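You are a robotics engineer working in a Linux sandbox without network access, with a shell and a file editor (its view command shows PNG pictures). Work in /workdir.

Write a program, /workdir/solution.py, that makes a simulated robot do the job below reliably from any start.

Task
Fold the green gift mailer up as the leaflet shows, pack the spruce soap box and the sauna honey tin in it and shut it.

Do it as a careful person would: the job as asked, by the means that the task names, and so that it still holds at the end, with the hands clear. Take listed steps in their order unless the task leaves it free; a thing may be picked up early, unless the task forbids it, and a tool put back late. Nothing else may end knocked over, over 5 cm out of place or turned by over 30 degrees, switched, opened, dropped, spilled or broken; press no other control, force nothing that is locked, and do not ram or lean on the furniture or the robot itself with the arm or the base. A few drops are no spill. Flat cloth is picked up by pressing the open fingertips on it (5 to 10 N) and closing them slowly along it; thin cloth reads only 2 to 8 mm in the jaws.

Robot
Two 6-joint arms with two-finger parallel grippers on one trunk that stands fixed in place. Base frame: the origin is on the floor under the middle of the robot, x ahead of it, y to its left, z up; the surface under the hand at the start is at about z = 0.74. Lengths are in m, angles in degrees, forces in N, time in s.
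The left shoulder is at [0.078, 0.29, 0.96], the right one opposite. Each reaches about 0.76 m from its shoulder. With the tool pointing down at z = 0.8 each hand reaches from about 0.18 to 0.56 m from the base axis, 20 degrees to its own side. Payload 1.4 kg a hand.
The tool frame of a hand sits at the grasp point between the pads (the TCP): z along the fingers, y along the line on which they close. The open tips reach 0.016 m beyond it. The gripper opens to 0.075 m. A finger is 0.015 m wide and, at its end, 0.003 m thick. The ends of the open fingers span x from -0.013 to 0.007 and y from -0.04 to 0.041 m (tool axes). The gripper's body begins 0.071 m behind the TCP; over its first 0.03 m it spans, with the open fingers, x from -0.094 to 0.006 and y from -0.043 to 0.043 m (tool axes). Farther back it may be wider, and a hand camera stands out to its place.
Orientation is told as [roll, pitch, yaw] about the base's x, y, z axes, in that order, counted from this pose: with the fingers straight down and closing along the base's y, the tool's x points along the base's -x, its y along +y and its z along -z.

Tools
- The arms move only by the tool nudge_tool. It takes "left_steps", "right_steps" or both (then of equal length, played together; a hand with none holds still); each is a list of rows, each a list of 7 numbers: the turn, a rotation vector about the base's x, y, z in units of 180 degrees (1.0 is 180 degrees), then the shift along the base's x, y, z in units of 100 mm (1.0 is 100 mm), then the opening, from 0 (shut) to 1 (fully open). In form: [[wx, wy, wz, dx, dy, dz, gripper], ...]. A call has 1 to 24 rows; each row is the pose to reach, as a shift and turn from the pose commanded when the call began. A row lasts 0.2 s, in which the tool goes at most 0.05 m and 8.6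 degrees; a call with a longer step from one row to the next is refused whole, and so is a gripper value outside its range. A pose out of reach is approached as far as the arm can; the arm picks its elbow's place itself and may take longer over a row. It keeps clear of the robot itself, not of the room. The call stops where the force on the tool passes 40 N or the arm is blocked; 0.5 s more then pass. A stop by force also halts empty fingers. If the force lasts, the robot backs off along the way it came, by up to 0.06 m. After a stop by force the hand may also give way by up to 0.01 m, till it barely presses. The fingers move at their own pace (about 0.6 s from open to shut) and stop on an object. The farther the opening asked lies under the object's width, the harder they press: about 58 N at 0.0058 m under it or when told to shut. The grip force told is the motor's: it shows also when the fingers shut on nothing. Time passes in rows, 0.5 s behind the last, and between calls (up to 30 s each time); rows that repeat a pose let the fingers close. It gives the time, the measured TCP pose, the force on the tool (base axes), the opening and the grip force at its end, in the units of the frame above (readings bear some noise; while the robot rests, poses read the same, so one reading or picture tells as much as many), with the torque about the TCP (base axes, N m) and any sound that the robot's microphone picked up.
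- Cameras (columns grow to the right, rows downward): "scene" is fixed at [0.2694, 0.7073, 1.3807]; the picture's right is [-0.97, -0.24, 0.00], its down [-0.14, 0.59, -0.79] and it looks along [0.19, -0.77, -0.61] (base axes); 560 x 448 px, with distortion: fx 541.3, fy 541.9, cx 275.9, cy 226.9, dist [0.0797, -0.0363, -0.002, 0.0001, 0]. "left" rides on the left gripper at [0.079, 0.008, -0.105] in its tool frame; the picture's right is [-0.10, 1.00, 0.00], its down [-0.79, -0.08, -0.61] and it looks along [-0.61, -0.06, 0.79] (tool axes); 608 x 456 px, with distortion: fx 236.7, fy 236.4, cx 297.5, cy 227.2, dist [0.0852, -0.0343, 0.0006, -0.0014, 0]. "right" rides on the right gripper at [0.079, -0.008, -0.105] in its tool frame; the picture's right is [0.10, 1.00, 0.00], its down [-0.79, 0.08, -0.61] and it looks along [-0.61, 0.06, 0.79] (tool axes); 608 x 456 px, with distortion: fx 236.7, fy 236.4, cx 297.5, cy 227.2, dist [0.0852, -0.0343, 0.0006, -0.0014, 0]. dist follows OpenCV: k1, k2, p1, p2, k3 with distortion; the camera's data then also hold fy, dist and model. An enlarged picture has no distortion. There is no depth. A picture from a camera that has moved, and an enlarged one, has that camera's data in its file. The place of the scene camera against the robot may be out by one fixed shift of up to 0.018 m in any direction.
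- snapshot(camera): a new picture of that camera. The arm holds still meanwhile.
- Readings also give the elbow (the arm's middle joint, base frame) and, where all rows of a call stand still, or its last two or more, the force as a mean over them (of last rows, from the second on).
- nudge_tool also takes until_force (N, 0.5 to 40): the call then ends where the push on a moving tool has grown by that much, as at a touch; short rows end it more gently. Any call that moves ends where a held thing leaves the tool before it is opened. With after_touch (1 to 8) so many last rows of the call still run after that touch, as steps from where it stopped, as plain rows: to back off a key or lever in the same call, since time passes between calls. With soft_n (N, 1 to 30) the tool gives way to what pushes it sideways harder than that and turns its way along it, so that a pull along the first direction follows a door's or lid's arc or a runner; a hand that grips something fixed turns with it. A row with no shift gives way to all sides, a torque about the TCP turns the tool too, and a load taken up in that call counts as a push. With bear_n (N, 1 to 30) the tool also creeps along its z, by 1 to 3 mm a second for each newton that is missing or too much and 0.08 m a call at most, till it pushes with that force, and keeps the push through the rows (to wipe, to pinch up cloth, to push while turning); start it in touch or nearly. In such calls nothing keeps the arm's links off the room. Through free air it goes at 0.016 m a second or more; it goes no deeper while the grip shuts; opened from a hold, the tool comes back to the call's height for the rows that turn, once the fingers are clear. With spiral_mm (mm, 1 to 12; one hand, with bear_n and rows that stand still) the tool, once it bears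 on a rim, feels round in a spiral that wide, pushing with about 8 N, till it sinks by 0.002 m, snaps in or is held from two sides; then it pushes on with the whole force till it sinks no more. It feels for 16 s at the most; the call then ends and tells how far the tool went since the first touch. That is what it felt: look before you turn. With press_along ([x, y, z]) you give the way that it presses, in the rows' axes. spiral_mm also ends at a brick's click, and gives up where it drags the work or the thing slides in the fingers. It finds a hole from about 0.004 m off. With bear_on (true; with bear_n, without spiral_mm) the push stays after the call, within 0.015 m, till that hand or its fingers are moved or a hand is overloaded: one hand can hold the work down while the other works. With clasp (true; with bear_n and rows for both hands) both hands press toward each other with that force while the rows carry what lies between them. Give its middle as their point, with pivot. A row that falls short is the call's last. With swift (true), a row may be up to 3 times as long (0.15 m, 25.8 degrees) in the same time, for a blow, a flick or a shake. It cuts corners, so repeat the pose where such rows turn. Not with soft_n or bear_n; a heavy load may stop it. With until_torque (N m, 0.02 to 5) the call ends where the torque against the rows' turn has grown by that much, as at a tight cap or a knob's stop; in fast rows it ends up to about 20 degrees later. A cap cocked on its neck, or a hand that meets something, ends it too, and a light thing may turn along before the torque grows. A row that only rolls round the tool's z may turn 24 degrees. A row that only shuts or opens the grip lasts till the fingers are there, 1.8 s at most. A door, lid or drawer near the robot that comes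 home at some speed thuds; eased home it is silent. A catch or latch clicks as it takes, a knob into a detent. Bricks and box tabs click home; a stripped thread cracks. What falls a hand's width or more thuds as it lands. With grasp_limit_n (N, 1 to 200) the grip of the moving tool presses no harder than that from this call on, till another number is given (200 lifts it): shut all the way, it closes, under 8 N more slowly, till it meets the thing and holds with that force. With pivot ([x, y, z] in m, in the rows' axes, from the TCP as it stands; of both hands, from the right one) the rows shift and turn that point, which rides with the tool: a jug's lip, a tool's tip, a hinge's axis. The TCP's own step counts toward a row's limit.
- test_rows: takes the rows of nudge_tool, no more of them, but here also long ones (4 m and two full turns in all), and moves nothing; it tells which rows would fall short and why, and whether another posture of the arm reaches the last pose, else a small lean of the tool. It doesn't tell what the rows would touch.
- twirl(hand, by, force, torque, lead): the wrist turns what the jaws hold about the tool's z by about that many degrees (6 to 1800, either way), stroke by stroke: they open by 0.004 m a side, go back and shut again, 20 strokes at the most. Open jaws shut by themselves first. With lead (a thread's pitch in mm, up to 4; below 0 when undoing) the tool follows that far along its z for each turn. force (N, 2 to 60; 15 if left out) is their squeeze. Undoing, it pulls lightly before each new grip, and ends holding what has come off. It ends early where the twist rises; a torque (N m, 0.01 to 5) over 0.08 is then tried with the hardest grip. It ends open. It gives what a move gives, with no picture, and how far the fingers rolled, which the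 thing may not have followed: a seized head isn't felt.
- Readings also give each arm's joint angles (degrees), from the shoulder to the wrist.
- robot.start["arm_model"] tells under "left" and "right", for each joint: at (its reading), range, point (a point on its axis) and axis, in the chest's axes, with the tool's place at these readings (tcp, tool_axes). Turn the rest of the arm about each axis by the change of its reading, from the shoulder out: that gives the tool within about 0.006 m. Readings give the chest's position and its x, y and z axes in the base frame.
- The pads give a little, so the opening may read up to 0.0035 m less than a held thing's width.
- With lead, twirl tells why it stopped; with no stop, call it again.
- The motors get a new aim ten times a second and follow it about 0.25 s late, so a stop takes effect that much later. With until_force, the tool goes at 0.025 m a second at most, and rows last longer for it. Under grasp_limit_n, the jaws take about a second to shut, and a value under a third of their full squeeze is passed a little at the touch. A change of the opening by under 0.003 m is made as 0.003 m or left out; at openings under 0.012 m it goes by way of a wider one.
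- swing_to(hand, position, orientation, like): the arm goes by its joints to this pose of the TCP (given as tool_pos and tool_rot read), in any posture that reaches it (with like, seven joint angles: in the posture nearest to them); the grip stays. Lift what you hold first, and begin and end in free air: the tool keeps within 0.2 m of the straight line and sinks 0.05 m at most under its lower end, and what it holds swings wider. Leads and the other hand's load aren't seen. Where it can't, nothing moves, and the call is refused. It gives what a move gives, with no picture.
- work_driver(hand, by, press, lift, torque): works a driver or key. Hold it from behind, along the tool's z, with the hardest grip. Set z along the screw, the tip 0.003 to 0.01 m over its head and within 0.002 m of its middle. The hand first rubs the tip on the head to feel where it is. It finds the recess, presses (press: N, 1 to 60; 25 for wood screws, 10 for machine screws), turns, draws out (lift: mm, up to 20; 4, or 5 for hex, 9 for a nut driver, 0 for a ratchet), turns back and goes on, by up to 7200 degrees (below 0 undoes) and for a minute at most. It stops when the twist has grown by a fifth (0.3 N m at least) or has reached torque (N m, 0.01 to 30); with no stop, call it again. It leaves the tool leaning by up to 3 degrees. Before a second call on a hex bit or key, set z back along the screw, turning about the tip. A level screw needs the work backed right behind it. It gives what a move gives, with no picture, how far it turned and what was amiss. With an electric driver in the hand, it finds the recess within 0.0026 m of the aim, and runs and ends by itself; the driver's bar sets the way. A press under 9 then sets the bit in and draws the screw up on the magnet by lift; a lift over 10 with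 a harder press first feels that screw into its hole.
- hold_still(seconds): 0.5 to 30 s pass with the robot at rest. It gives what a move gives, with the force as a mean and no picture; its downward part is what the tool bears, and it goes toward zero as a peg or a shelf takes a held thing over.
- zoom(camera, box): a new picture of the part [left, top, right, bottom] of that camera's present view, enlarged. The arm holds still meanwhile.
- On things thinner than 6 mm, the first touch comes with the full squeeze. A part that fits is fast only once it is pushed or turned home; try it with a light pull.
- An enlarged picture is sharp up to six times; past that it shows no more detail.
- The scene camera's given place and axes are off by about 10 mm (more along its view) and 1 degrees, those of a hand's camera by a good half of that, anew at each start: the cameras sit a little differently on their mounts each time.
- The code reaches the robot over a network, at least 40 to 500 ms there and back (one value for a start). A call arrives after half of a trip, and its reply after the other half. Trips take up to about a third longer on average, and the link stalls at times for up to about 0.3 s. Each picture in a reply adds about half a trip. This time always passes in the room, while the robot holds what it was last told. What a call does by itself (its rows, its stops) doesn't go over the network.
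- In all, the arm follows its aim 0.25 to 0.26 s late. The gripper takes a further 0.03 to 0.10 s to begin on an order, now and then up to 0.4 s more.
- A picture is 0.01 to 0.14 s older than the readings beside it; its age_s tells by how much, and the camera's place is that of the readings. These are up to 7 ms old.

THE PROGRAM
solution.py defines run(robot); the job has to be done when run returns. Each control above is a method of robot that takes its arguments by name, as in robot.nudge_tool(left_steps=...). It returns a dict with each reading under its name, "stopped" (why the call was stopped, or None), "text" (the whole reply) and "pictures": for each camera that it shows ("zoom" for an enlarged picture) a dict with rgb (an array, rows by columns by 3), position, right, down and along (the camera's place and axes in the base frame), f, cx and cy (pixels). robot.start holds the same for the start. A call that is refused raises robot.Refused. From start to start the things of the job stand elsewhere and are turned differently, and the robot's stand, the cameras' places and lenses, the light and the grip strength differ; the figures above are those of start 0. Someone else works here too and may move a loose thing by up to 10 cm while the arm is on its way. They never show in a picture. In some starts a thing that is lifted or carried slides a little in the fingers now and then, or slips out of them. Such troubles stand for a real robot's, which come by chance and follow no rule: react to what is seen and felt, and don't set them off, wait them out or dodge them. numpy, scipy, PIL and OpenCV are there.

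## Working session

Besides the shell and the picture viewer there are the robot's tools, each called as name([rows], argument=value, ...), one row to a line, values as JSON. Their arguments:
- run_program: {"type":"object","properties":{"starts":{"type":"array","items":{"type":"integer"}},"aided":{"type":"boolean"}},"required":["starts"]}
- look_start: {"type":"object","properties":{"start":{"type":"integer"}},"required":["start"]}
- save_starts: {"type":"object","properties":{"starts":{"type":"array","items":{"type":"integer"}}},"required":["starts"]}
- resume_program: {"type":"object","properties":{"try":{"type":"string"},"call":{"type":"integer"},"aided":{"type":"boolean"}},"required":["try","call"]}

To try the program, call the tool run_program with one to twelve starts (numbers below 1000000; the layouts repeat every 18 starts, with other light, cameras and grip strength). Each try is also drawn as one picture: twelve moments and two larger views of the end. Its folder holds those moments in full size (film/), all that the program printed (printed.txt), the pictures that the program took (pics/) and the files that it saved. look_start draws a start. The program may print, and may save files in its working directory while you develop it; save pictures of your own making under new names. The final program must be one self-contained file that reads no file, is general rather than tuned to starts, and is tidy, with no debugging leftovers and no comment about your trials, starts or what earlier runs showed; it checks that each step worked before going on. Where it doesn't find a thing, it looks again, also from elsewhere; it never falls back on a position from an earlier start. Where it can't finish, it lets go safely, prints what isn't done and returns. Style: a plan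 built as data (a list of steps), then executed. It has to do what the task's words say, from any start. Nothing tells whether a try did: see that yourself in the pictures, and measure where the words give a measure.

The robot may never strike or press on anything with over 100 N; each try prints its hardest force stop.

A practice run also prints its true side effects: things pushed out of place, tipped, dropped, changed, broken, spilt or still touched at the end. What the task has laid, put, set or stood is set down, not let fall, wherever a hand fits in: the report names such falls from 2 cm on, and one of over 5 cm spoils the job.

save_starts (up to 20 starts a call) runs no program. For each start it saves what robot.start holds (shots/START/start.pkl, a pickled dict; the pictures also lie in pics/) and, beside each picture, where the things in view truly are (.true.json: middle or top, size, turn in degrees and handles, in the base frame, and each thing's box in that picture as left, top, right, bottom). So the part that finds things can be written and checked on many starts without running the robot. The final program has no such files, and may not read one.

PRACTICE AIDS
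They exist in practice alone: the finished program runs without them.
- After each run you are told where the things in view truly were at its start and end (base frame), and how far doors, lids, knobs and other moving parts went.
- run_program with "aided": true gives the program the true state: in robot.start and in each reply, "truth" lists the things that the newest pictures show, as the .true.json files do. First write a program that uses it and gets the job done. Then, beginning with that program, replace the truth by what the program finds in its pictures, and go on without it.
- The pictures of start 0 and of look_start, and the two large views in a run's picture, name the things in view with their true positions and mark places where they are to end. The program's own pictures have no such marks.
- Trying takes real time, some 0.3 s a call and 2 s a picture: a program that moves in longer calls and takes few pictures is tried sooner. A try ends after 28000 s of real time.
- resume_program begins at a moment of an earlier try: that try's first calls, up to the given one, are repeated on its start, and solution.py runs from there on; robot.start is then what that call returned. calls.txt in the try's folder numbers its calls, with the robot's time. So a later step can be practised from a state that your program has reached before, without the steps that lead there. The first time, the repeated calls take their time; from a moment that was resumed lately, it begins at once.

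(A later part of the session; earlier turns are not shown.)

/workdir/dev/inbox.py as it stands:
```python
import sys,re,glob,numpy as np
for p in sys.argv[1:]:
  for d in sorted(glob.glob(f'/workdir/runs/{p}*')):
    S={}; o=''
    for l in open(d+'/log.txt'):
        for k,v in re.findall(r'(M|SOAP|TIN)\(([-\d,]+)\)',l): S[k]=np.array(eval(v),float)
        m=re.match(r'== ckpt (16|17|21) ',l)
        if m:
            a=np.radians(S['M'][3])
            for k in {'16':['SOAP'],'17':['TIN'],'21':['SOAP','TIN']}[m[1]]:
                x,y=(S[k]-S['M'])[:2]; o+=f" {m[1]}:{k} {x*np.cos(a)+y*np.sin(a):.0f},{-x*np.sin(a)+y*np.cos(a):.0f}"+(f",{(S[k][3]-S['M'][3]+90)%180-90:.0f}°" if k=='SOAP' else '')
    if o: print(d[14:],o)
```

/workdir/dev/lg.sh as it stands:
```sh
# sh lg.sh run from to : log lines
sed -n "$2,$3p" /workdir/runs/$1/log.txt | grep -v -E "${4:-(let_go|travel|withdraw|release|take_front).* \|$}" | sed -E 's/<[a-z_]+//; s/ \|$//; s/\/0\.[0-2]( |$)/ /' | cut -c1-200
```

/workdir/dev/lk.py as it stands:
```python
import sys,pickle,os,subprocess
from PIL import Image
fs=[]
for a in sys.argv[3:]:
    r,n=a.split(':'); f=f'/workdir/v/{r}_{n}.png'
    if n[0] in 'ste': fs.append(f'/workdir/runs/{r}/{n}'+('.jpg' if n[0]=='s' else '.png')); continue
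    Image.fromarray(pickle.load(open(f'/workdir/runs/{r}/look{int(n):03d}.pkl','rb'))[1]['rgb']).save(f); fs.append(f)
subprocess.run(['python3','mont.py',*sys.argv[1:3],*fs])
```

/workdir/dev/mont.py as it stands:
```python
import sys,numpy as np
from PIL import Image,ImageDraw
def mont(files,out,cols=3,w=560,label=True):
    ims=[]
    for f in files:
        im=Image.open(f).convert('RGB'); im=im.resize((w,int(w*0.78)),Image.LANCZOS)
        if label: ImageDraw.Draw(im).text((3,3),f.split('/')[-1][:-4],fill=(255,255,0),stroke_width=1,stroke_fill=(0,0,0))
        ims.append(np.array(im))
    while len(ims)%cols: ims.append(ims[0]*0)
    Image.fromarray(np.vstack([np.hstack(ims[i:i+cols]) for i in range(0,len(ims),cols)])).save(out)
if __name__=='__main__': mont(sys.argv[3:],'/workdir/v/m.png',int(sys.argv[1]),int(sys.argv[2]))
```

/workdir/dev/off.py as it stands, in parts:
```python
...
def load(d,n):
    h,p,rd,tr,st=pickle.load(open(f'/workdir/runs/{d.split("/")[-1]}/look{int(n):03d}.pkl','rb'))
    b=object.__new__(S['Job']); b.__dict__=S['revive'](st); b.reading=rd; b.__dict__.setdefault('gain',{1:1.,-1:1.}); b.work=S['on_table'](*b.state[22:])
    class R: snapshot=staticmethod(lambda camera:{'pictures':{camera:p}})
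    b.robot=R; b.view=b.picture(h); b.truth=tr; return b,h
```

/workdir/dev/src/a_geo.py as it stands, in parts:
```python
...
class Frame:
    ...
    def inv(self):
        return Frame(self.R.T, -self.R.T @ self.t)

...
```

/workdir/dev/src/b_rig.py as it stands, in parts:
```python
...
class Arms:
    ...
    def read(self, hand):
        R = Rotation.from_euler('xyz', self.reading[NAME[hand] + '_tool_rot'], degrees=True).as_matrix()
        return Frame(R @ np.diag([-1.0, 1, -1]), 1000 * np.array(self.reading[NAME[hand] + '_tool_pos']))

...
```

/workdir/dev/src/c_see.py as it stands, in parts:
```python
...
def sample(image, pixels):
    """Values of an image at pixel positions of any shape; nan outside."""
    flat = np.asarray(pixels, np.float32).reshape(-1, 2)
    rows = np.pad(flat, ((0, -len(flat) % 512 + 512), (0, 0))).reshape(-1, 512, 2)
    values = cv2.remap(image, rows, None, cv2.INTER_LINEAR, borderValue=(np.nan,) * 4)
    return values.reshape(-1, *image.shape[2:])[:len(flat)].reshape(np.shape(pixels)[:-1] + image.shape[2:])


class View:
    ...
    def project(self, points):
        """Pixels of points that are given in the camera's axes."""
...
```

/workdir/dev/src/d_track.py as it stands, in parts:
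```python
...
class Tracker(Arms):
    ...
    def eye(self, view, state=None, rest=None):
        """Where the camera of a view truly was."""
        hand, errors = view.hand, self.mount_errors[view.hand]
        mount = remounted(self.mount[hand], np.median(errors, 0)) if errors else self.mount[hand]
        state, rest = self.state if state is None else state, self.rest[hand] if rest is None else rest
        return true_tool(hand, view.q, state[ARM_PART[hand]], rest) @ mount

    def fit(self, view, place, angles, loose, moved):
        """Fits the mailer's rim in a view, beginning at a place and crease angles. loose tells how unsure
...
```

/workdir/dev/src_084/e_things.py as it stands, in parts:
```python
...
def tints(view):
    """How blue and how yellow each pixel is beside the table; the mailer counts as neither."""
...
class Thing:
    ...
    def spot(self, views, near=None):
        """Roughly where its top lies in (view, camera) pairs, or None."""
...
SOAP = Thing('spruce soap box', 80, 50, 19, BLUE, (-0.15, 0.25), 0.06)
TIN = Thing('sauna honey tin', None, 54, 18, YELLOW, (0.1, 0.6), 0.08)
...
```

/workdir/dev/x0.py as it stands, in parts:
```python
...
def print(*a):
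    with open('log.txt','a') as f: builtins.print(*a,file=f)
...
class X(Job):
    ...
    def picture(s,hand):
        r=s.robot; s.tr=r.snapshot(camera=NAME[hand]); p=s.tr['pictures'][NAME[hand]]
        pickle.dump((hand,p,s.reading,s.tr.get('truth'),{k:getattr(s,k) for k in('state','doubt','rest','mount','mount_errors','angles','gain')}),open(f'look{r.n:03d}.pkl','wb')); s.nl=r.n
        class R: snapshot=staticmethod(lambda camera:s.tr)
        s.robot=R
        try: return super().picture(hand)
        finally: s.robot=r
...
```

```bash
cd /workdir/dev; sh lg.sh 091_start26 274 287 touch_down; echo; sh lg.sh 091_start16 270 283 touch_down; sh lg.sh 091_start16 297 312 "touch_down|travel|withdraw"; echo; sh lg.sh 091_start0 326 342 touch_down; sh lg.sh 091_start0 374 392 "touch_down|travel|withdraw"; echo; sh lg.sh 091_start21 408 431; python3 inbox.py 091
```

```text
== ckpt 15 call 292 t=367.0 roll the right side over its ears | B=88 F=90 lbe=90 lfe=90 li=100 lo=90 lt=80 L=0 rbe=89 rfe=89 ri=100 ro=89 rt=80 409,-98,0,-12,0
293 travel r -17,-250,134 e3,0,-1 F-2,0,0 g70 
294 travel r -24,-250,136 e-4,0,1 F-2,2,0 g70 
295 release l -71,36,27 e-11,4,-7 F3,-2,-2 g40 | M(405,-96,0,-10,0)
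296 withdraw l -69,94,97 e1,2,-4 F3,-1,-1 g40 
297 travel l -150,205,102 e0,0,-3 F-4,0,0 g74 
298 travel l -153,207,104 e-4,1,-1 F0,0,-1 g74 
299  find spruce 280,150,140 290,154,-40
300 pick l -177,224,34 e-7,4,-3 F0,-1,3 g74 
301  find spruce 279,151,140 290,154,-40
302 pick l -174,222,13 e-5,2,-2 F0,0,2 g74 
303 pick l -174,222,7 e-4,2,-2 F0,0,2 g74 
304 pick l -173,222,6 e-4,2,-3 F-1,0,1 g53/11.3
Trouble in the step "pack the spruce soap box": the spruce soap box is not in the jaws.

== ckpt 15 call 289 t=331.5 roll the right side over its ears | B=89 F=90 lbe=89 lfe=90 li=100 lo=90 lt=80 L=1 rbe=89 rfe=89 ri=101 ro=89 rt=80 427,-81,1,-6,0
290 travel r -18,-250,134 e2,0,-1 F-4,0,-1 g70 
291 travel r -24,-250,136 e-4,0,1 F-3,1,0 g70 
292 release l -67,36,33 e-7,4,-5 F3,-1,-1 g40 | M(423,-80,0,-5,0)
293 withdraw l -66,93,102 e4,1,-3 F2,-2,-1 g40 
294 travel l -168,320,100 e-3,-1,-5 F3,0,0 g73 
295 travel l -164,324,105 e1,4,0 F0,-1,-1 g73 
296  find spruce 279,259,77 294,262,-99
297 pick l -176,336,39 e-4,2,2 F0,0,1 g73 
298  find spruce 283,260,77 294,262,-99
299 pick l -171,336,16 e1,3,1 F-1,0,2 g73 
300 pick l -170,336,10 e2,2,1 F0,-1,3 g73 
301 pick l -170,336,10 e2,2,1 F2,2,3 g52/12.5
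Trouble in the step "pack the spruce soap box": the spruce soap box is not in the jaws.
317 let_go l -162,337,9 e1,4,0 F-1,-1,1 g60 
319 let_go r -22,-251,132 e-2,0,-1 F0,-1,1 g75 
324  find spruce 293,258,75 308,262,-102
325 pick l -163,338,39 e-5,3,2 F-1,0,2 g74 
326  find spruce 296,260,74 308,262,-102
327 pick l -158,338,16 e1,3,1 F0,0,2 g74 
328 pick l -157,339,10 e1,3,1 F0,-1,2 g74 
329 pick l -157,339,9 e1,3,0 F2,2,3 g52/14.1
330 pack l -28,126,99 e6,-1,2 F0,0,-3 g51/9.2 | SOAP(426,42,100,-13,14)
331  look l 0.73 d2,-3,1 W395,-89,-9
332 pack l -23,-36,100 e1,-2,1 F-3,4,-1 g51/9.3 | SOAP(409,-114,100,-12,14)
333  look l 0.73 d-4,2,1 W398,-91,-9

349 pick l -164,264,36 e-6,2,-1 F0,0,2 g72 
350  find sauna  None 308,191,111
351  find sauna  359,74,16 308,191,111
352 travel l -67,153,105 e-2,3,0 F-4,2,0 g72 
353  find sauna  None 308,191,111
354  find sauna  335,10,-10 308,191,111
355 travel l -81,82,106 e-3,2,1 F-5,3,0 g72 
356  find sauna  327,-34,11 308,191,111
357 travel l -82,35,105 e-3,2,0 F-5,4,0 g72 
358  find sauna  324,-43,-9 308,191,111
359 pick l -98,41,35 e-8,6,-2 F-2,0,3 g72 
360  find sauna  None 308,191,111 | M(409,-103,0,-13,0)
361  find sauna  None 308,191,111
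362 pick l -93,38,15 e-3,3,0 F0,0,2 g72 | M(414,-105,0,-15,0)
363 pick l -93,37,9 e-2,2,0 F-1,0,2 g72 
364 pick l -92,36,8 e-2,1,-1 F-1,0,2 g0/39.1 | M(417,-106,0,-16,0) SOAP(418,-141,11,165,0)
Trouble in the step "pack the sauna honey tin": the sauna honey tin is not in the jaws.
399 let_go r -24,-248,133 e-5,1,-1 F-2,0,1 g75 
404  find sauna  None 308,191,111
405  find sauna  None 308,191,111
407  find sauna  300,195,-20 308,191,111
409  find sauna  300,192,-19 308,191,111
410 pick l -165,264,36 e-7,2,-1 F-1,-1,3 g74 
411  find sauna  302,193,-11 308,191,111
412 pick l -163,263,14 e-5,1,-1 F0,-1,2 g74 
413 pick l -161,263,9 e-2,1,0 F0,1,2 g74 
414 pick l -159,262,9 e-1,0,0 F-2,0,1 g53/11.5
415 pack l -22,123,99 e2,-3,2 F-3,2,0 g53/11.7 | TIN(413,24,103,151,8)
416  look l 0.71 d-34,0,1 W420,-105,-20
417 pack l -16,32,100 e-2,0,1 F-5,3,-1 g53/10.8 | TIN(418,-75,102,143,10)
418  look l 0.81 d-2,0,2 W422,-106,-20

435 lead_tuck r -30,16,128 e-1,-4,2 F0,1,4 g39 | B=91 L=34 T=95
436 push_on r -29,16,117 e1,-4,2 F-3,0,6 g39 | L=39 T=109
437 push_on r -33,17,106 e1,-3,2 F-3,-2,5 g39/2.3 | T=113
438 push_on r -36,20,98 e2,0,3 F-2,-3,6 g39/3.0 | L=44 T=117
439 push_on r -41,20,91 e1,0,4 F-2,-1,7 g39/2.6 | L=50 T=114
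440 push_on r -45,19,82 e-2,-1,3 F0,-1,5 g39/2.8 | L=58 T=110
441 push_on r -46,19,77 e-4,-1,1 F-3,-2,7 g39/1.8 | L=63
442 push_on r -45,19,73 e-6,-1,-1 F-4,-2,6 g39/2.8 | L=66
443 push_on r -44,19,70 e-7,-1,0 F-4,-1,6 g39/2.6 | lw=96 L=69
444 push_on r -44,19,65 e-6,-1,0 F-5,0,5 g39/2.4 | B=89 L=72
445 shut r -60,18,70 e-4,-2,-1 F2,3,-1 g42 | T=103
446 shut r -68,19,70 e-4,-1,-2 F2,2,-2 g42 
447 shut r -70,19,56 e-4,-1,-2 F-1,0,4 g43 | lw=101 L=79 T=99
448 shut r -69,19,43 e-3,-1,-1 F-4,-4,12 g43/1.2 | lw=120 L=86 T=94 TIN(384,-45,11,153,0)
449 shut r -67,19,40 e-1,-1,0 F-12,-6,23 g43/2.2
450 withdraw r -109,-9,102 e-2,5,2 F0,1,0 g42 | lw=124
451 release l -23,88,65 e-9,2,-2 F3,-1,-2 g0/42.7 | lw=104 M(364,-65,1,-9,0) SOAP(371,-99,12,171,0) TIN(376,-41,11,153,0)
452 withdraw l -29,135,140 e-2,2,-3 F0,0,-2 g0/43.0 | lw=94
454 shut r -89,-128,124 e1,2,4 F1,0,1 g42 
456  look r 0.96 d9,-6,0 W368,-69,-9 L=87/86 T=89/93
== ckpt 22 call 457 t=692.2 shut the lid | B=89 F=90 lbe=91 lfe=90 li=86 lo=90 lt=95 lw=94 L=86 rbe=89 rfe=88 ri=100 ro=89 rt=80 rw=92 T=94 364,-65,1,-9,0
DONE
091_start0  16:SOAP 12,-34,0° 17:TIN -1,34 21:SOAP 10,-37,-2° 21:TIN 3,32
091_start13  16:SOAP 12,-32,0° 17:TIN 2,37 21:SOAP 13,-32,0° 21:TIN 1,38
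091_start16  16:SOAP 12,-29,-4° 17:TIN -1,39 21:SOAP 7,-34,-4° 21:TIN -5,37
091_start19  16:SOAP 9,-31,0° 17:TIN 1,37 21:SOAP 7,-33,-2° 21:TIN -3,35
091_start21  16:SOAP 13,-32,0° 17:TIN 5,38 21:SOAP 7,-35,-1° 21:TIN 9,34
091_start22  16:SOAP 10,-31,-3° 17:TIN 4,37 21:SOAP 14,-31,-3° 21:TIN 5,36
091_start23  16:SOAP 13,-36,1° 17:TIN 2,31 21:SOAP 14,-40,-1° 21:TIN 4,29
091_start25  16:SOAP 14,-34,-1° 17:TIN 5,37 21:SOAP 7,-34,-3° 21:TIN 3,38
091_start27  16:SOAP 9,-33,0° 17:TIN 1,35 21:SOAP 12,-33,0° 21:TIN 5,35
```

```bash
cd /workdir/dev; grep -h -B1 "ckpt 22" ../runs/0{84,85,91}*/log.txt | grep look | sed 's/.*W[^ ]* //' | tr '\n' ' '; sh lg.sh 085_start2 477 495; cat src/e_things.py; python3 lk.py 4 450 091_start0:348 091_start0:350 091_start0:358 091_start0:404
```

```text
L=91/92 T=89/88 | L=89/92 T=89/88 | L=89/92 T=89/88 | L=89/92 T=89/88 | L=92/92 T=89/88 | L=90/92 T=89/88 | L=92/92 T=89/88 | L=89/92 T=89/88 | L=89/92 T=89/88 | L=91/92 T=89/88 | L=90/92 T=89/88 | L=90/92 T=89/88 | L=89/92 T=89/88 | L=90/92 T=89/88 | L=89/92 T=89/88 | L=90/92 T=89/88 | L=91/92 T=89/88 | L=87/86 T=89/93 | L=88/92 T=89/88 | L=92/92 T=89/88 | L=91/92 T=89/88 | L=89/92 T=89/88 | 502 shut r -68,21,70 e-12,1,-1 F0,-1,2 g42 
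503 shut r -75,24,71 e-11,4,-1 F2,2,-1 g42 
504 shut r -80,18,55 e-14,-2,-3 F0,-1,3 g42 
505 shut r -81,20,40 e-15,0,-4 F1,-1,3 g42/0.3 | L=90 T=89
506 shut r -79,21,35 e-13,1,-5 F-3,-3,13 g43/1.8
509 shut r -91,-128,124 e-1,2,4 F0,1,1 g42 
511  look r 0.72 d1,-2,0 W400,-61,-11 L=90/92 T=89/88
== ckpt 22 call 512 t=862.5 shut the lid | B=91 F=90 lbe=90 lfe=91 li=85 lo=90 lt=95 lw=94 L=90 rbe=89 rfe=90 ri=100 ro=90 rt=80 rw=94 T=89 387,-55,1,-8,1
DONE


# ---------------------------------------------------------------- the things to pack, and their tray
BLUE, YELLOW = 0, 1


def tints(view):
    """How blue and how yellow each pixel is beside the table; the mailer counts as neither."""
    r, g, b = cv2.split(np.log(cv2.GaussianBlur(view.rgb, (0, 0), 0.8) + 6))
    blue, yellow = b - g, g - r - 0.9 * (b - g)
    wood = (view.bright > 110) & (r - g > 0.15)
    mailer = cv2.morphologyEx((view.greenness > 0.1).astype(np.uint8), cv2.MORPH_OPEN, np.ones((5, 5))) > 0
    return [np.where(mailer, -0.3, tint - (np.median(tint[wood]) if wood.sum() > 5000 else usual)).astype(np.float32)
            for tint, usual in ((blue, -0.25), (yellow, -0.05))]


class Thing:
    """A flat thing, round if it has no length, that is told by its outline in one of the tints."""

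    def __init__(self, name, length, width, height, tint, span, contrast):
        self.name, self.width, self.height, self.round = name, width, height, length is None
        self.tint, self.span, self.contrast = tint, span, contrast
        if self.round:
            self.outward = np.array([heading(a) for a in range(0, 360, 15)])
            self.rim = self.outward * width / 2
        else:
            self.outward = np.repeat([U, V, -U, -V], 6, 0)
            along = np.cross(UP, self.outward) * np.tile(np.linspace(-0.8, 0.8, 6), 4)[:, None]
            self.rim = (self.outward + along) * vec(length, width, 0) / 2

    def shade(self, view):
        return np.clip(tints(view)[self.tint], *self.span)

    def spot(self, views, near=None):
        """Roughly where its top lies in (view, camera) pairs, or None."""
        cell, margin, top = 3.0, 50, TABLE + 3 + self.height
        x0, x1, y0, y1 = (180, 700, -400, 480) if near is None else np.repeat(near[:2], 2) + (-120, 120, -120, 120)
        x, y = np.mgrid[x0 - margin * cell:x1 + margin * cell:cell, y0 - margin * cell:y1 + margin * cell:cell]
        total, count = np.zeros(x.shape), np.zeros(x.shape)
        for view, eye in views:
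            points = eye.inv(np.dstack([x, y, np.full(x.shape, top)]))
            lit = np.where((view.bright > 50) | (view.greenness > 0.1), self.shade(view), np.nan)
            values = sample(lit, view.project(points))
            weight = np.isfinite(values) * (points[..., 2] > 50) * (300 / np.linalg.norm(points, axis=2)) ** 2
            total, count = total + np.nan_to_num(values) * weight, count + weight
        total, count = (cv2.GaussianBlur(a, (0, 0), 0.8) for a in (total, count))
        plan = np.where(count > 0.05, total / np.maximum(count, 0.05), np.nan).astype(np.float32)

        def shifted(by):
            i, j = np.round(by[:2] / cell).astype(int) + margin
            return plan[i:i + len(x) - 2 * margin, j:j + x.shape[1] - 2 * margin]

        best, place = self.contrast, None
        for yaw in range(0, 1 if self.round else 180, 6):
            R = turn(UP, yaw)
            steps = np.nan_to_num([shifted(R @ (p - 6 * n)) - shifted(R @ (p + 10 * n))
                                   for p, n in zip(self.rim, self.outward)])
            score = np.sort(steps, 0)[3:12].mean(0)
            i, j = np.add(np.unravel_index(score.argmax(), score.shape), margin)
            if score.max() > best:
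                best, place = score.max(), on_table(x[i, j], y[i, j], yaw, top)
        return place

    def lies_in(self, view, eye, box):
        """Whether its top is seen on the green floor of the box at a place."""
        u, v = np.mgrid[-44:45:2, -70:71:2]
        points = eye.inv(box(np.dstack([u, v, np.full(u.shape, CARD + self.height)])))
        r, g, b = cv2.split(sample(cv2.GaussianBlur(view.rgb, (0, 0), 1.5), view.project(points)))
        its = (r > np.maximum(0.85 * g, 23)) & ((b < 0.62 * g) == (self.tint == YELLOW))
        area = 4 * cv2.morphologyEx(its.astype(np.uint8), cv2.MORPH_OPEN, np.ones((4, 4))).sum()
        return area > 0.4 * cv2.contourArea(np.float32(self.rim[:, :2]))

    def fit(self, view, eye, place):
        """Fits its outline in one view, beginning at a place of its top. Gives that place, or None."""
        shade, first, top = self.shade(view), vec(*place.t[:2], place.yaw), place.t[2]
        x = first.copy()
        for reach in (14, 8, 4):
            seen = eye.inv @ on_table(*x, top)
            facing = np.sum(seen(self.rim) * (self.outward @ seen.R.T), 1) < 0
            rim = self.rim - np.outer(facing, UP) * self.height * (1 if self.round else 0.5)
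            pixels = view.project(seen(rim))
            way = view.project(seen(rim + np.cross(UP, self.outward))) - pixels
            normals = way[:, ::-1] * (-1, 1) / np.linalg.norm(way, axis=1, keepdims=True)
            offsets = np.arange(-reach - 2, reach + 2.1, 0.5)
            lines = sample(shade, pixels[:, None] + normals[:, None] * offsets[:, None])
            drop = np.nan_to_num(lines[:, :-8] + lines[:, 2:-6] - lines[:, 6:-2] - lines[:, 8:]) / 2
            found = drop.max(1) > self.contrast
            edges = pixels + normals * offsets[4:-4][drop.argmax(1)][:, None]

            def misses(x):
                off = np.sum((view.project((eye.inv @ on_table(*x, top))(rim)) - edges) * normals, 1)
                return np.r_[np.where(facing, off / 3, off)[found], (x - first) / (30, 30, 20)]

            x = least_squares(misses, x, loss='soft_l1').x
        return on_table(*x, top) if np.sum(np.abs(misses(x)[:-3]) < 2.5) > len(rim) / 2 else None


SOAP = Thing('spruce soap box', 80, 50, 19, BLUE, (-0.15, 0.25), 0.06)
TIN = Thing('sauna honey tin', None, 54, 18, YELLOW, (0.1, 0.6), 0.08)
TRAY = Thing('tray', 220, 130, 6, YELLOW, (0.0, 0.16), 0.03)
```

View /workdir/v/m.png

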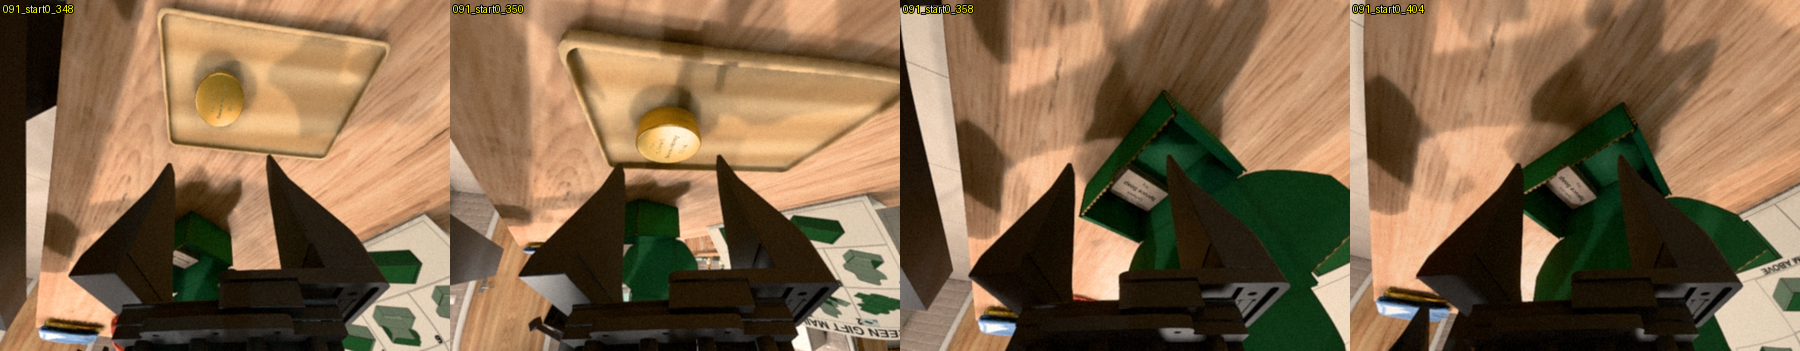

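```bash
cd /workdir/dev; cat off.py; cat > f2.py <<'P'
from off import *
import glob,re,sys
for d in sorted(glob.glob('/workdir/runs/08[145]_*')+glob.glob('/workdir/runs/091_*')):
    t=open(d+'/log.txt').read(); o=[]; r=d.split('/')[-1]
    for n,name,tx,ty in re.findall(r'(\d+)  find (\w+) +\S+ (-?\d+),(-?\d+)',t):
        if name!=sys.argv[1]: continue
        b,h=load(r,int(n)); th=TIN if name=='sauna' else SOAP
        v=b.picture(h); e=b.eye(v); p=th.spot([(v,e)]); q=p and th.fit(v,e,p)
        if not q: o.append('-' if p else '0'); continue
        pts=np.vstack([th.rim*k for k in (0.3,0.55,0.8)]); px=v.project((e.inv@q)(pts))
        tin=sample(tints(v)[th.tint],px[None])[0]; br=sample(v.bright,px[None])[0]
        o.append(('' if np.hypot(q.t[0]-int(tx),q.t[1]-int(ty))<35 else '!')+f'{np.nanpercentile(tin,30):.2f}/{np.nanmedian(br):.0f}')
    print(r[:3],r[9:],*o[:14])
P
python3 f2.py sauna
```

```text
import glob,pickle,re,sys,numpy as np,cv2
S={}; exec(''.join(open(f).read() for f in sorted(glob.glob('/workdir/dev/src/?_*.py')))+open('/workdir/dev/x0.py').read(),S)
def load(d,n):
    h,p,rd,tr,st=pickle.load(open(f'/workdir/runs/{d.split("/")[-1]}/look{int(n):03d}.pkl','rb'))
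    b=object.__new__(S['Job']); b.__dict__=S['revive'](st); b.reading=rd; b.__dict__.setdefault('gain',{1:1.,-1:1.}); b.work=S['on_table'](*b.state[22:])
    class R: snapshot=staticmethod(lambda camera:{'pictures':{camera:p}})
    b.robot=R; b.view=b.picture(h); b.truth=tr; return b,hTraceback (most recent call last):
  File "/workdir/dev/f2.py", line 7, in <module>
    b,h=load(r,int(n)); th=TIN if name=='sauna' else SOAP
                           ^^^
NameError: name 'TIN' is not defined
```

```bash
cd /workdir/dev; sed -i '1a globals().update({k:S[k] for k in ("TIN","SOAP","sample","tints")})' f2.py; python3 f2.py sauna; python3 f2.py spruce
```

```text
081 0 0.38/177 -
081 1
081 10 0.44/131 0.52/122
081 11 0.57/108 0.63/99
081 14 0.50/133 0.37/137 0.42/131
081 16
081 17 0.33/176 0.22/199
081 4
081 8 0.48/137 0.44/111
081 9 0.39/149 0.42/124
084 1 0.50/150 0.44/104 0.45/153 0.42/139
084 10 0.41/142 0.36/130
084 15 0.41/144 0.34/139
084 16 0.41/150 0.61/107
084 2 0.58/139 0.45/153 0.43/142 0.22/254 0.37/183 0.28/189 0.34/200 0.28/193
084 3 0.45/145 0.34/145
084 4 0.61/116 0.51/123
084 5 0.76/110 0.97/90
084 6 0.54/119 0.34/166
084 7 0.50/111 0.63/98
085 0 0.50/134 0.45/146 0.12/229
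085 11 0.57/111 0.60/116
085 12 0.46/146 0.52/126
085 13
085 16 0.43/140 0.60/112 0.45/153 0.40/151 0.22/238
085 2 0.57/146 0.44/167 0.54/145 0.39/180 0.27/252 - 0.32/248 0.11/254
085 22
085 27
085 32 0.44/135 0.47/129
085 6 0.52/138 0.18/245
091 0 0.38/179 0.10/252 !0.44/54 !0.30/77 !0.32/75 !0.32/63 !0.34/63 - - !0.24/70 - - - -
091 13 0.54/116 0.44/124
091 16 0.40/139 0.58/115
091 19 0.38/157 0.23/216
091 21 0.37/138 0.34/122
091 22 0.68/103 0.60/92
091 23 0.74/99 0.96/89
091 25 0.51/128 0.71/96
091 26
091 27 0.36/135 0.35/110
081 0 0.14/233 0.16/245
081 1
081 10 0.15/237 0.15/161
081 11 0.16/226 0.17/191
081 14 0.15/222 0.14/196
081 16
081 17 0.12/233 0.13/218
081 4
081 8 0.16/223 0.19/225 0.16/210 0.17/240 -
081 9 0.14/218 0.15/165
084 1 0.15/242 0.14/215
084 10 0.14/220 0.15/158
084 15 0.15/202 0.13/214
084 16 0.14/253 0.14/201
084 2 0.15/250 0.13/237
084 3 0.14/254 0.15/184
084 4 0.15/247 0.14/170
084 5 0.14/247 0.15/164
084 6 0.15/241 0.14/186
084 7 0.14/242 0.13/183
085 0 0.14/235 0.14/253 0.17/237
085 11 0.16/229 0.16/167
085 12 0.15/250 0.14/197
085 13
085 16 0.13/242 0.13/200
085 2 0.15/254 0.13/238
085 22
085 27
085 32 0.14/210 0.13/150
085 6 0.15/247 0.14/182
091 0 0.14/250 0.16/252
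091 13 0.14/211 0.14/177
091 16 0.14/253 0.14/214 0.14/254 0.14/217 0.14/251 0.14/221
091 19 0.15/245 0.14/232
091 21 0.15/229 0.15/184
091 22 0.15/205 0.12/123
091 23 0.14/240 0.14/171
091 25 0.13/249 0.13/203
091 26 0.15/222 0.20/222 0.16/242 0.19/190 0.16/236 0.19/194 0.15/220 0.19/201
091 27 0.15/173 0.14/163
```

```bash
cd /workdir/dev; cp src/e_things.py /tmp/e_things.bak; sed -i 's/        return on_table(\*x, top) if np.sum/        self.n=np.sum(np.abs(misses(x)[:-3]) < 2.5),np.sum(np.abs(misses(x)[:-3]) < 1.2)\n&/; s/        return place$/        self.best=best\n&/' src/e_things.py; sed -i "s|f'{np.nanpercentile(tin,30):.2f}/{np.nanmedian(br):.0f}'|f'{th.best:.2f}/{th.n[0]}/{th.n[1]}'|" f2.py; python3 f2.py sauna | awk 'NF>2'; cp /tmp/e_things.bak src/e_things.py
```

```text
081 0 0.28/20/18 -
081 10 0.35/23/23 0.30/19/15
081 11 0.40/24/23 0.38/24/24
081 14 0.37/24/20 0.29/19/19 0.25/20/19
081 17 0.25/19/19 0.13/13/8
081 8 0.37/23/22 0.32/23/23
081 9 0.29/20/20 0.21/21/20
084 1 0.36/24/24 0.29/22/22 0.38/22/22 0.33/24/24
084 10 0.33/22/22 0.26/19/16
084 15 0.32/22/22 0.27/22/22
084 16 0.33/24/23 0.34/24/24
084 2 0.39/24/24 0.33/22/21 0.33/24/24 0.16/17/17 0.26/21/21 0.23/24/24 0.25/21/21 0.23/21/20
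084 3 0.36/24/21 0.17/13/8
084 4 0.42/24/22 0.33/24/23
084 5 0.46/24/23 0.44/24/24
084 6 0.38/24/22 0.24/24/24
084 7 0.37/24/20 0.40/24/24
085 0 0.36/22/21 0.33/20/19 0.12/18/13
085 11 0.41/24/23 0.38/24/24
085 12 0.34/22/22 0.30/16/15
085 16 0.33/24/24 0.41/24/24 0.14/15/14 0.30/24/24 0.14/23/23
085 2 0.40/24/24 0.30/24/24 0.36/24/24 0.30/21/18 0.23/23/23 - 0.27/24/24 0.26/14/11
085 32 0.35/21/20 0.25/20/19
085 6 0.39/24/21 0.14/21/21
091 0 0.29/20/20 0.09/13/13 !0.09/16/9 !0.13/13/8 !0.13/16/11 !0.15/15/10 !0.13/17/8 - - !0.15/13/10 - - - -
091 13 0.39/24/24 0.28/22/22
091 16 0.32/23/23 0.35/24/24
091 19 0.29/20/20 0.17/20/18
091 21 0.29/21/18 0.13/16/7
091 22 0.43/24/22 0.33/22/22
091 23 0.45/24/24 0.43/24/24
091 25 0.37/24/24 0.41/24/24
091 27 0.26/20/20 0.20/19/16
```

```bash
cd /workdir/dev; X="travel|withdraw|release|let_go"; sh lg.sh 091_start0 410 425 $X; echo; sh lg.sh 091_start25 351 403 $X; echo; sh lg.sh 091_start22 226 253 $X; echo;  sh lg.sh 091_start27 234 246 $X
```

```text
436 take_front l -55,34,35 e0,2,0 F-1,0,2 g2/58.1
437 hold_front l -52,32,36 e3,0,2 F3,-1,2 g2/57.9 | F=90 M(394,-69,1,-9,0) SOAP(399,-105,12,172,0) TIN(399,-35,11,153,0)
438 hold_front l -54,35,32 e1,3,-3 F-2,4,27 g2/58.0
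440  look r 0.98 d-5,-4,1 W390,-66,-8 L=1/-0
442 fold_wing r 72,-115,105 e-8,-1,-2 F4,0,-1 g15 
443 fold_wing r 34,-112,106 e-7,1,-1 F5,-3,-1 g28 | B=91 L=7 rw=23
444 push_on r 24,-103,110 e-8,2,0 F4,-3,-2 g43 | L=4 rw=46
445 push_on r 18,-90,113 e-9,3,3 F4,-4,-2 g56 | rw=70
446 push_on r 16,-77,112 e-10,4,4 F2,-3,-1 g56/0.3 | L=1 rw=95
447 fold_wing r 30,-55,109 e-4,0,2 F-5,-2,2 g56/0.3 | L=-2 rw=133
448 fold_wing r 45,-49,104 e-8,-2,-3 F2,1,0 g34/15.1 | B=89 rw=135
449 fold_wing r 45,-49,104 e-8,-2,-3 F2,1,0 g34/16.9
450 fold_wing r 23,-98,106 e-4,-1,-1 F-2,1,1 g56 | rw=78
Trouble in the step "fold the right wing of the lid": the right wing has not come round to the lid.

373 take_front l -55,35,35 e0,3,0 F0,0,2 g2/52.8
374 hold_front l -53,34,35 e2,2,0 F3,-2,0 g2/52.9 | M(388,-58,1,-6,0) SOAP(395,-92,12,-8,0)
375 hold_front l -54,36,32 e1,4,-3 F-3,2,25 g2/53.2
377  look r 0.94 d-1,-3,1 W386,-67,-8 L=2/-1
379 fold_wing r 70,-115,106 e-8,0,-1 F4,-1,-1 g14 
380 fold_wing r 35,-111,107 e-5,1,0 F6,-3,-2 g28 | B=91 L=6 rw=21
381 push_on r 21,-104,109 e-9,1,1 F5,-3,-2 g43 | L=4 rw=48
382 push_on r 19,-90,114 e-7,4,5 F1,-2,0 g56 | rw=70
383 push_on r 15,-76,111 e-9,4,6 F2,-2,-1 g56 | L=1 rw=95
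384 fold_wing r 30,-56,110 e-2,-1,3 F-5,-2,1 g56/1.0 | L=-2 rw=133
385 fold_wing r 44,-49,106 e-8,-2,-1 F-4,-1,0 g35/8.7 | B=89
386 fold_wing r 44,-50,106 e-8,-3,-1 F-2,-1,1 g35/16.1
387 fold_wing r 21,-99,107 e-5,-2,0 F-4,0,0 g56 | rw=77
Trouble in the step "fold the right wing of the lid": the right wing has not come round to the lid.
396  look l 1.05 d-1,0,1 W387,-67,-7 B=87/89
398 take_front l -59,36,35 e-4,4,0 F-3,3,1 g40 
399 take_front l -53,33,36 e2,1,1 F0,0,0 g2/53.4
400 hold_front l -54,36,32 e1,4,-3 F-2,3,25 g2/52.5
402  look r 0.85 d-1,1,1 W389,-67,-8 L=1/-1
404 fold_wing r 71,-114,108 e-8,0,1 F4,-1,-2 g14 
405 fold_wing r 27,-108,109 e-14,4,2 F4,-1,-2 g28 
406 push_on r 22,-99,113 e-14,6,6 F-3,1,1 g44 
407 push_on r 23,-87,109 e-12,7,7 F-4,-2,1 g56 
408 push_on r 22,-73,109 e-9,7,8 F4,-2,-1 g56/0.3 | rw=100
409 fold_wing r 31,-56,107 e-2,-1,0 F-1,-2,-2 g56/0.4 | rw=134
410 fold_wing r 45,-49,105 e-7,-2,-2 F-3,0,1 g34/11.2 | M(391,-58,1,-5,0)
411 fold_wing r 45,-50,105 e-7,-3,-2 F-1,0,0 g34/15.5
412 fold_wing r 24,-98,107 e-3,-1,0 F-3,1,1 g56 | rw=80
Trouble in the step "fold the right wing of the lid": the right wing has not come round to the lid.
421  look l 0.96 d2,0,2 W390,-66,-6 B=88/89
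423 take_front l -60,38,33 e-5,6,-2 F-2,2,1 g41 
424 take_front l -54,35,34 e1,3,-1 F0,1,2 g2/53.4
425 hold_front l -54,38,31 e1,6,-3 F-3,3,23 g2/52.8
427  look r 0.85 d1,1,0 W391,-66,-6 L=-0/-1
429 fold_wing r 70,-115,107 e-10,-1,0 F5,-1,-1 g14 
430 fold_wing r 28,-109,108 e-13,3,1 F4,-1,-1 g28 
431 push_on r 24,-99,113 e-14,6,6 F-3,1,1 g44 
432 push_on r 24,-87,110 e-12,7,8 F-4,0,1 g56 

254 settle l -16,228,10 e0,-1,-1 F-1,-1,-2 g0/43.0
255 stand_outer l -17,152,9 e-2,-1,1 F-5,4,3 g0/42.7 | li=28 lo=11 lt=22
256 stand_outer l -17,140,27 e-2,-2,3 F1,2,-2 g0/43.0 | li=16 lo=31 lt=14
257 stand_outer l -14,93,54 e1,2,0 F-4,3,2 g0/42.7 | lbe=89 li=12 lo=89 lt=8
258 roll_over l -30,89,56 e-2,-4,2 F6,1,-2 g0/43.1
259 roll_over l -32,92,56 e-4,-1,2 F-3,7,0 g0/42.7
260 roll_over l -30,91,71 e-2,0,-2 F-1,3,-1 g26 | lt=11
261 roll_over l -30,87,70 e-2,-1,-1 F-5,6,5 g26 | li=19 lt=22
262 roll_over l -30,83,65 e-2,-3,-2 F-5,7,8 g26/0.5 | lbe=92 lfe=94 lt=49
263 roll_over l -28,77,61 e0,-5,-2 F-4,3,6 g26/0.7 | lt=72
264 roll_over l -25,74,60 e3,-5,-1 F-3,1,5 g34/0.8 | lbe=90 lfe=90 li=21 lt=74
265 roll_over l -26,74,54 e2,-1,-4 F-3,1,5 g34/1.1 | lt=92
266 roll_over l -27,67,51 e1,-1,-2 F-3,3,4 g34/0.3 | lbe=92 li=23
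267 roll_over l -26,62,46 e2,0,-1 F-4,6,6 g34/1.7 | li=29 lt=93
268 roll_over l -23,68,37 e-1,2,1 F-2,4,6 g28/2.3 | li=48
269 roll_over l -21,71,28 e-3,4,0 F-5,5,5 g23/2.0 | li=59 lt=97
270 roll_over l -20,74,25 e-5,3,1 F-7,5,9 g21/17.5 | lbe=90 li=62
271 seat_tabs l -17,81,22 e-2,4,-2 F-5,4,0 g24/2.5
272 seat_tabs l -16,88,26 e-1,4,-4 F6,-3,-4 g9/37.3 | li=112 lt=68
273 seat_tabs l -16,89,26 e-1,4,-4 F6,-4,-2 g9/37.5
274 seat_tabs l -18,88,23 e-3,3,-7 F4,-1,9 g9/37.9
275 seat_tabs l -18,89,21 e-3,4,-8 F-2,5,15 g9/37.5
276 seat_tabs l -19,89,19 e-4,4,-7 F-5,3,20 g9/37.5
277 seat_tabs l -18,89,18 e-3,4,-4 F-5,4,27 g9/37.3
278 seat_tabs l -20,90,15 e-5,5,-3 F-5,4,28 g9/37.9
279 seat_tabs l -15,84,14 e0,-1,0 F4,-3,-1 g30 | li=89 lt=72
Trouble in the step "roll the left side over its ears": the left tabs have not clicked home.

262 stand_outer l -14,94,54 e1,2,0 F-4,4,2 g0/42.3 | lbe=90 li=18 lo=90 lt=4
263 roll_over l -28,91,53 e0,-2,-1 F6,2,-2 g0/41.7
264 roll_over l -30,93,68 e-2,2,-5 F2,2,-1 g26 
265 roll_over l -30,92,68 e-2,3,-5 F-1,6,4 g26 | lt=8
266 roll_over l -30,90,66 e-2,5,-4 F-3,10,10 g26 | lbe=96 lfe=109 lt=12
267 roll_over l -20,87,65 e8,4,-2 F-3,12,11 g26 | lbe=98 lfe=117 lt=33
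268 roll_over l -13,84,63 e15,5,1 F-1,9,12 g34 | lt=58
269 roll_over l -13,83,61 e15,8,1 F-4,13,15 g34 | lt=80
270 roll_over l -14,81,60 e14,13,5 F-5,18,23 g33 
271 roll_over l -15,79,56 e13,16,8 F-7,23,28 g33 | lfe=122 lt=83
   ! stopped in row 1 (left hand): the force on the tool passed its limit at 44 N (the readings are from after the stop); the commanded []
272 roll_over l -9,79,60 e13,13,25 F-3,6,12 g27 | lfe=116 lt=86 M(405,-197,0,-13,0)
Trouble in the step "roll the left side over its ears": the left arm did not get through its move.
```

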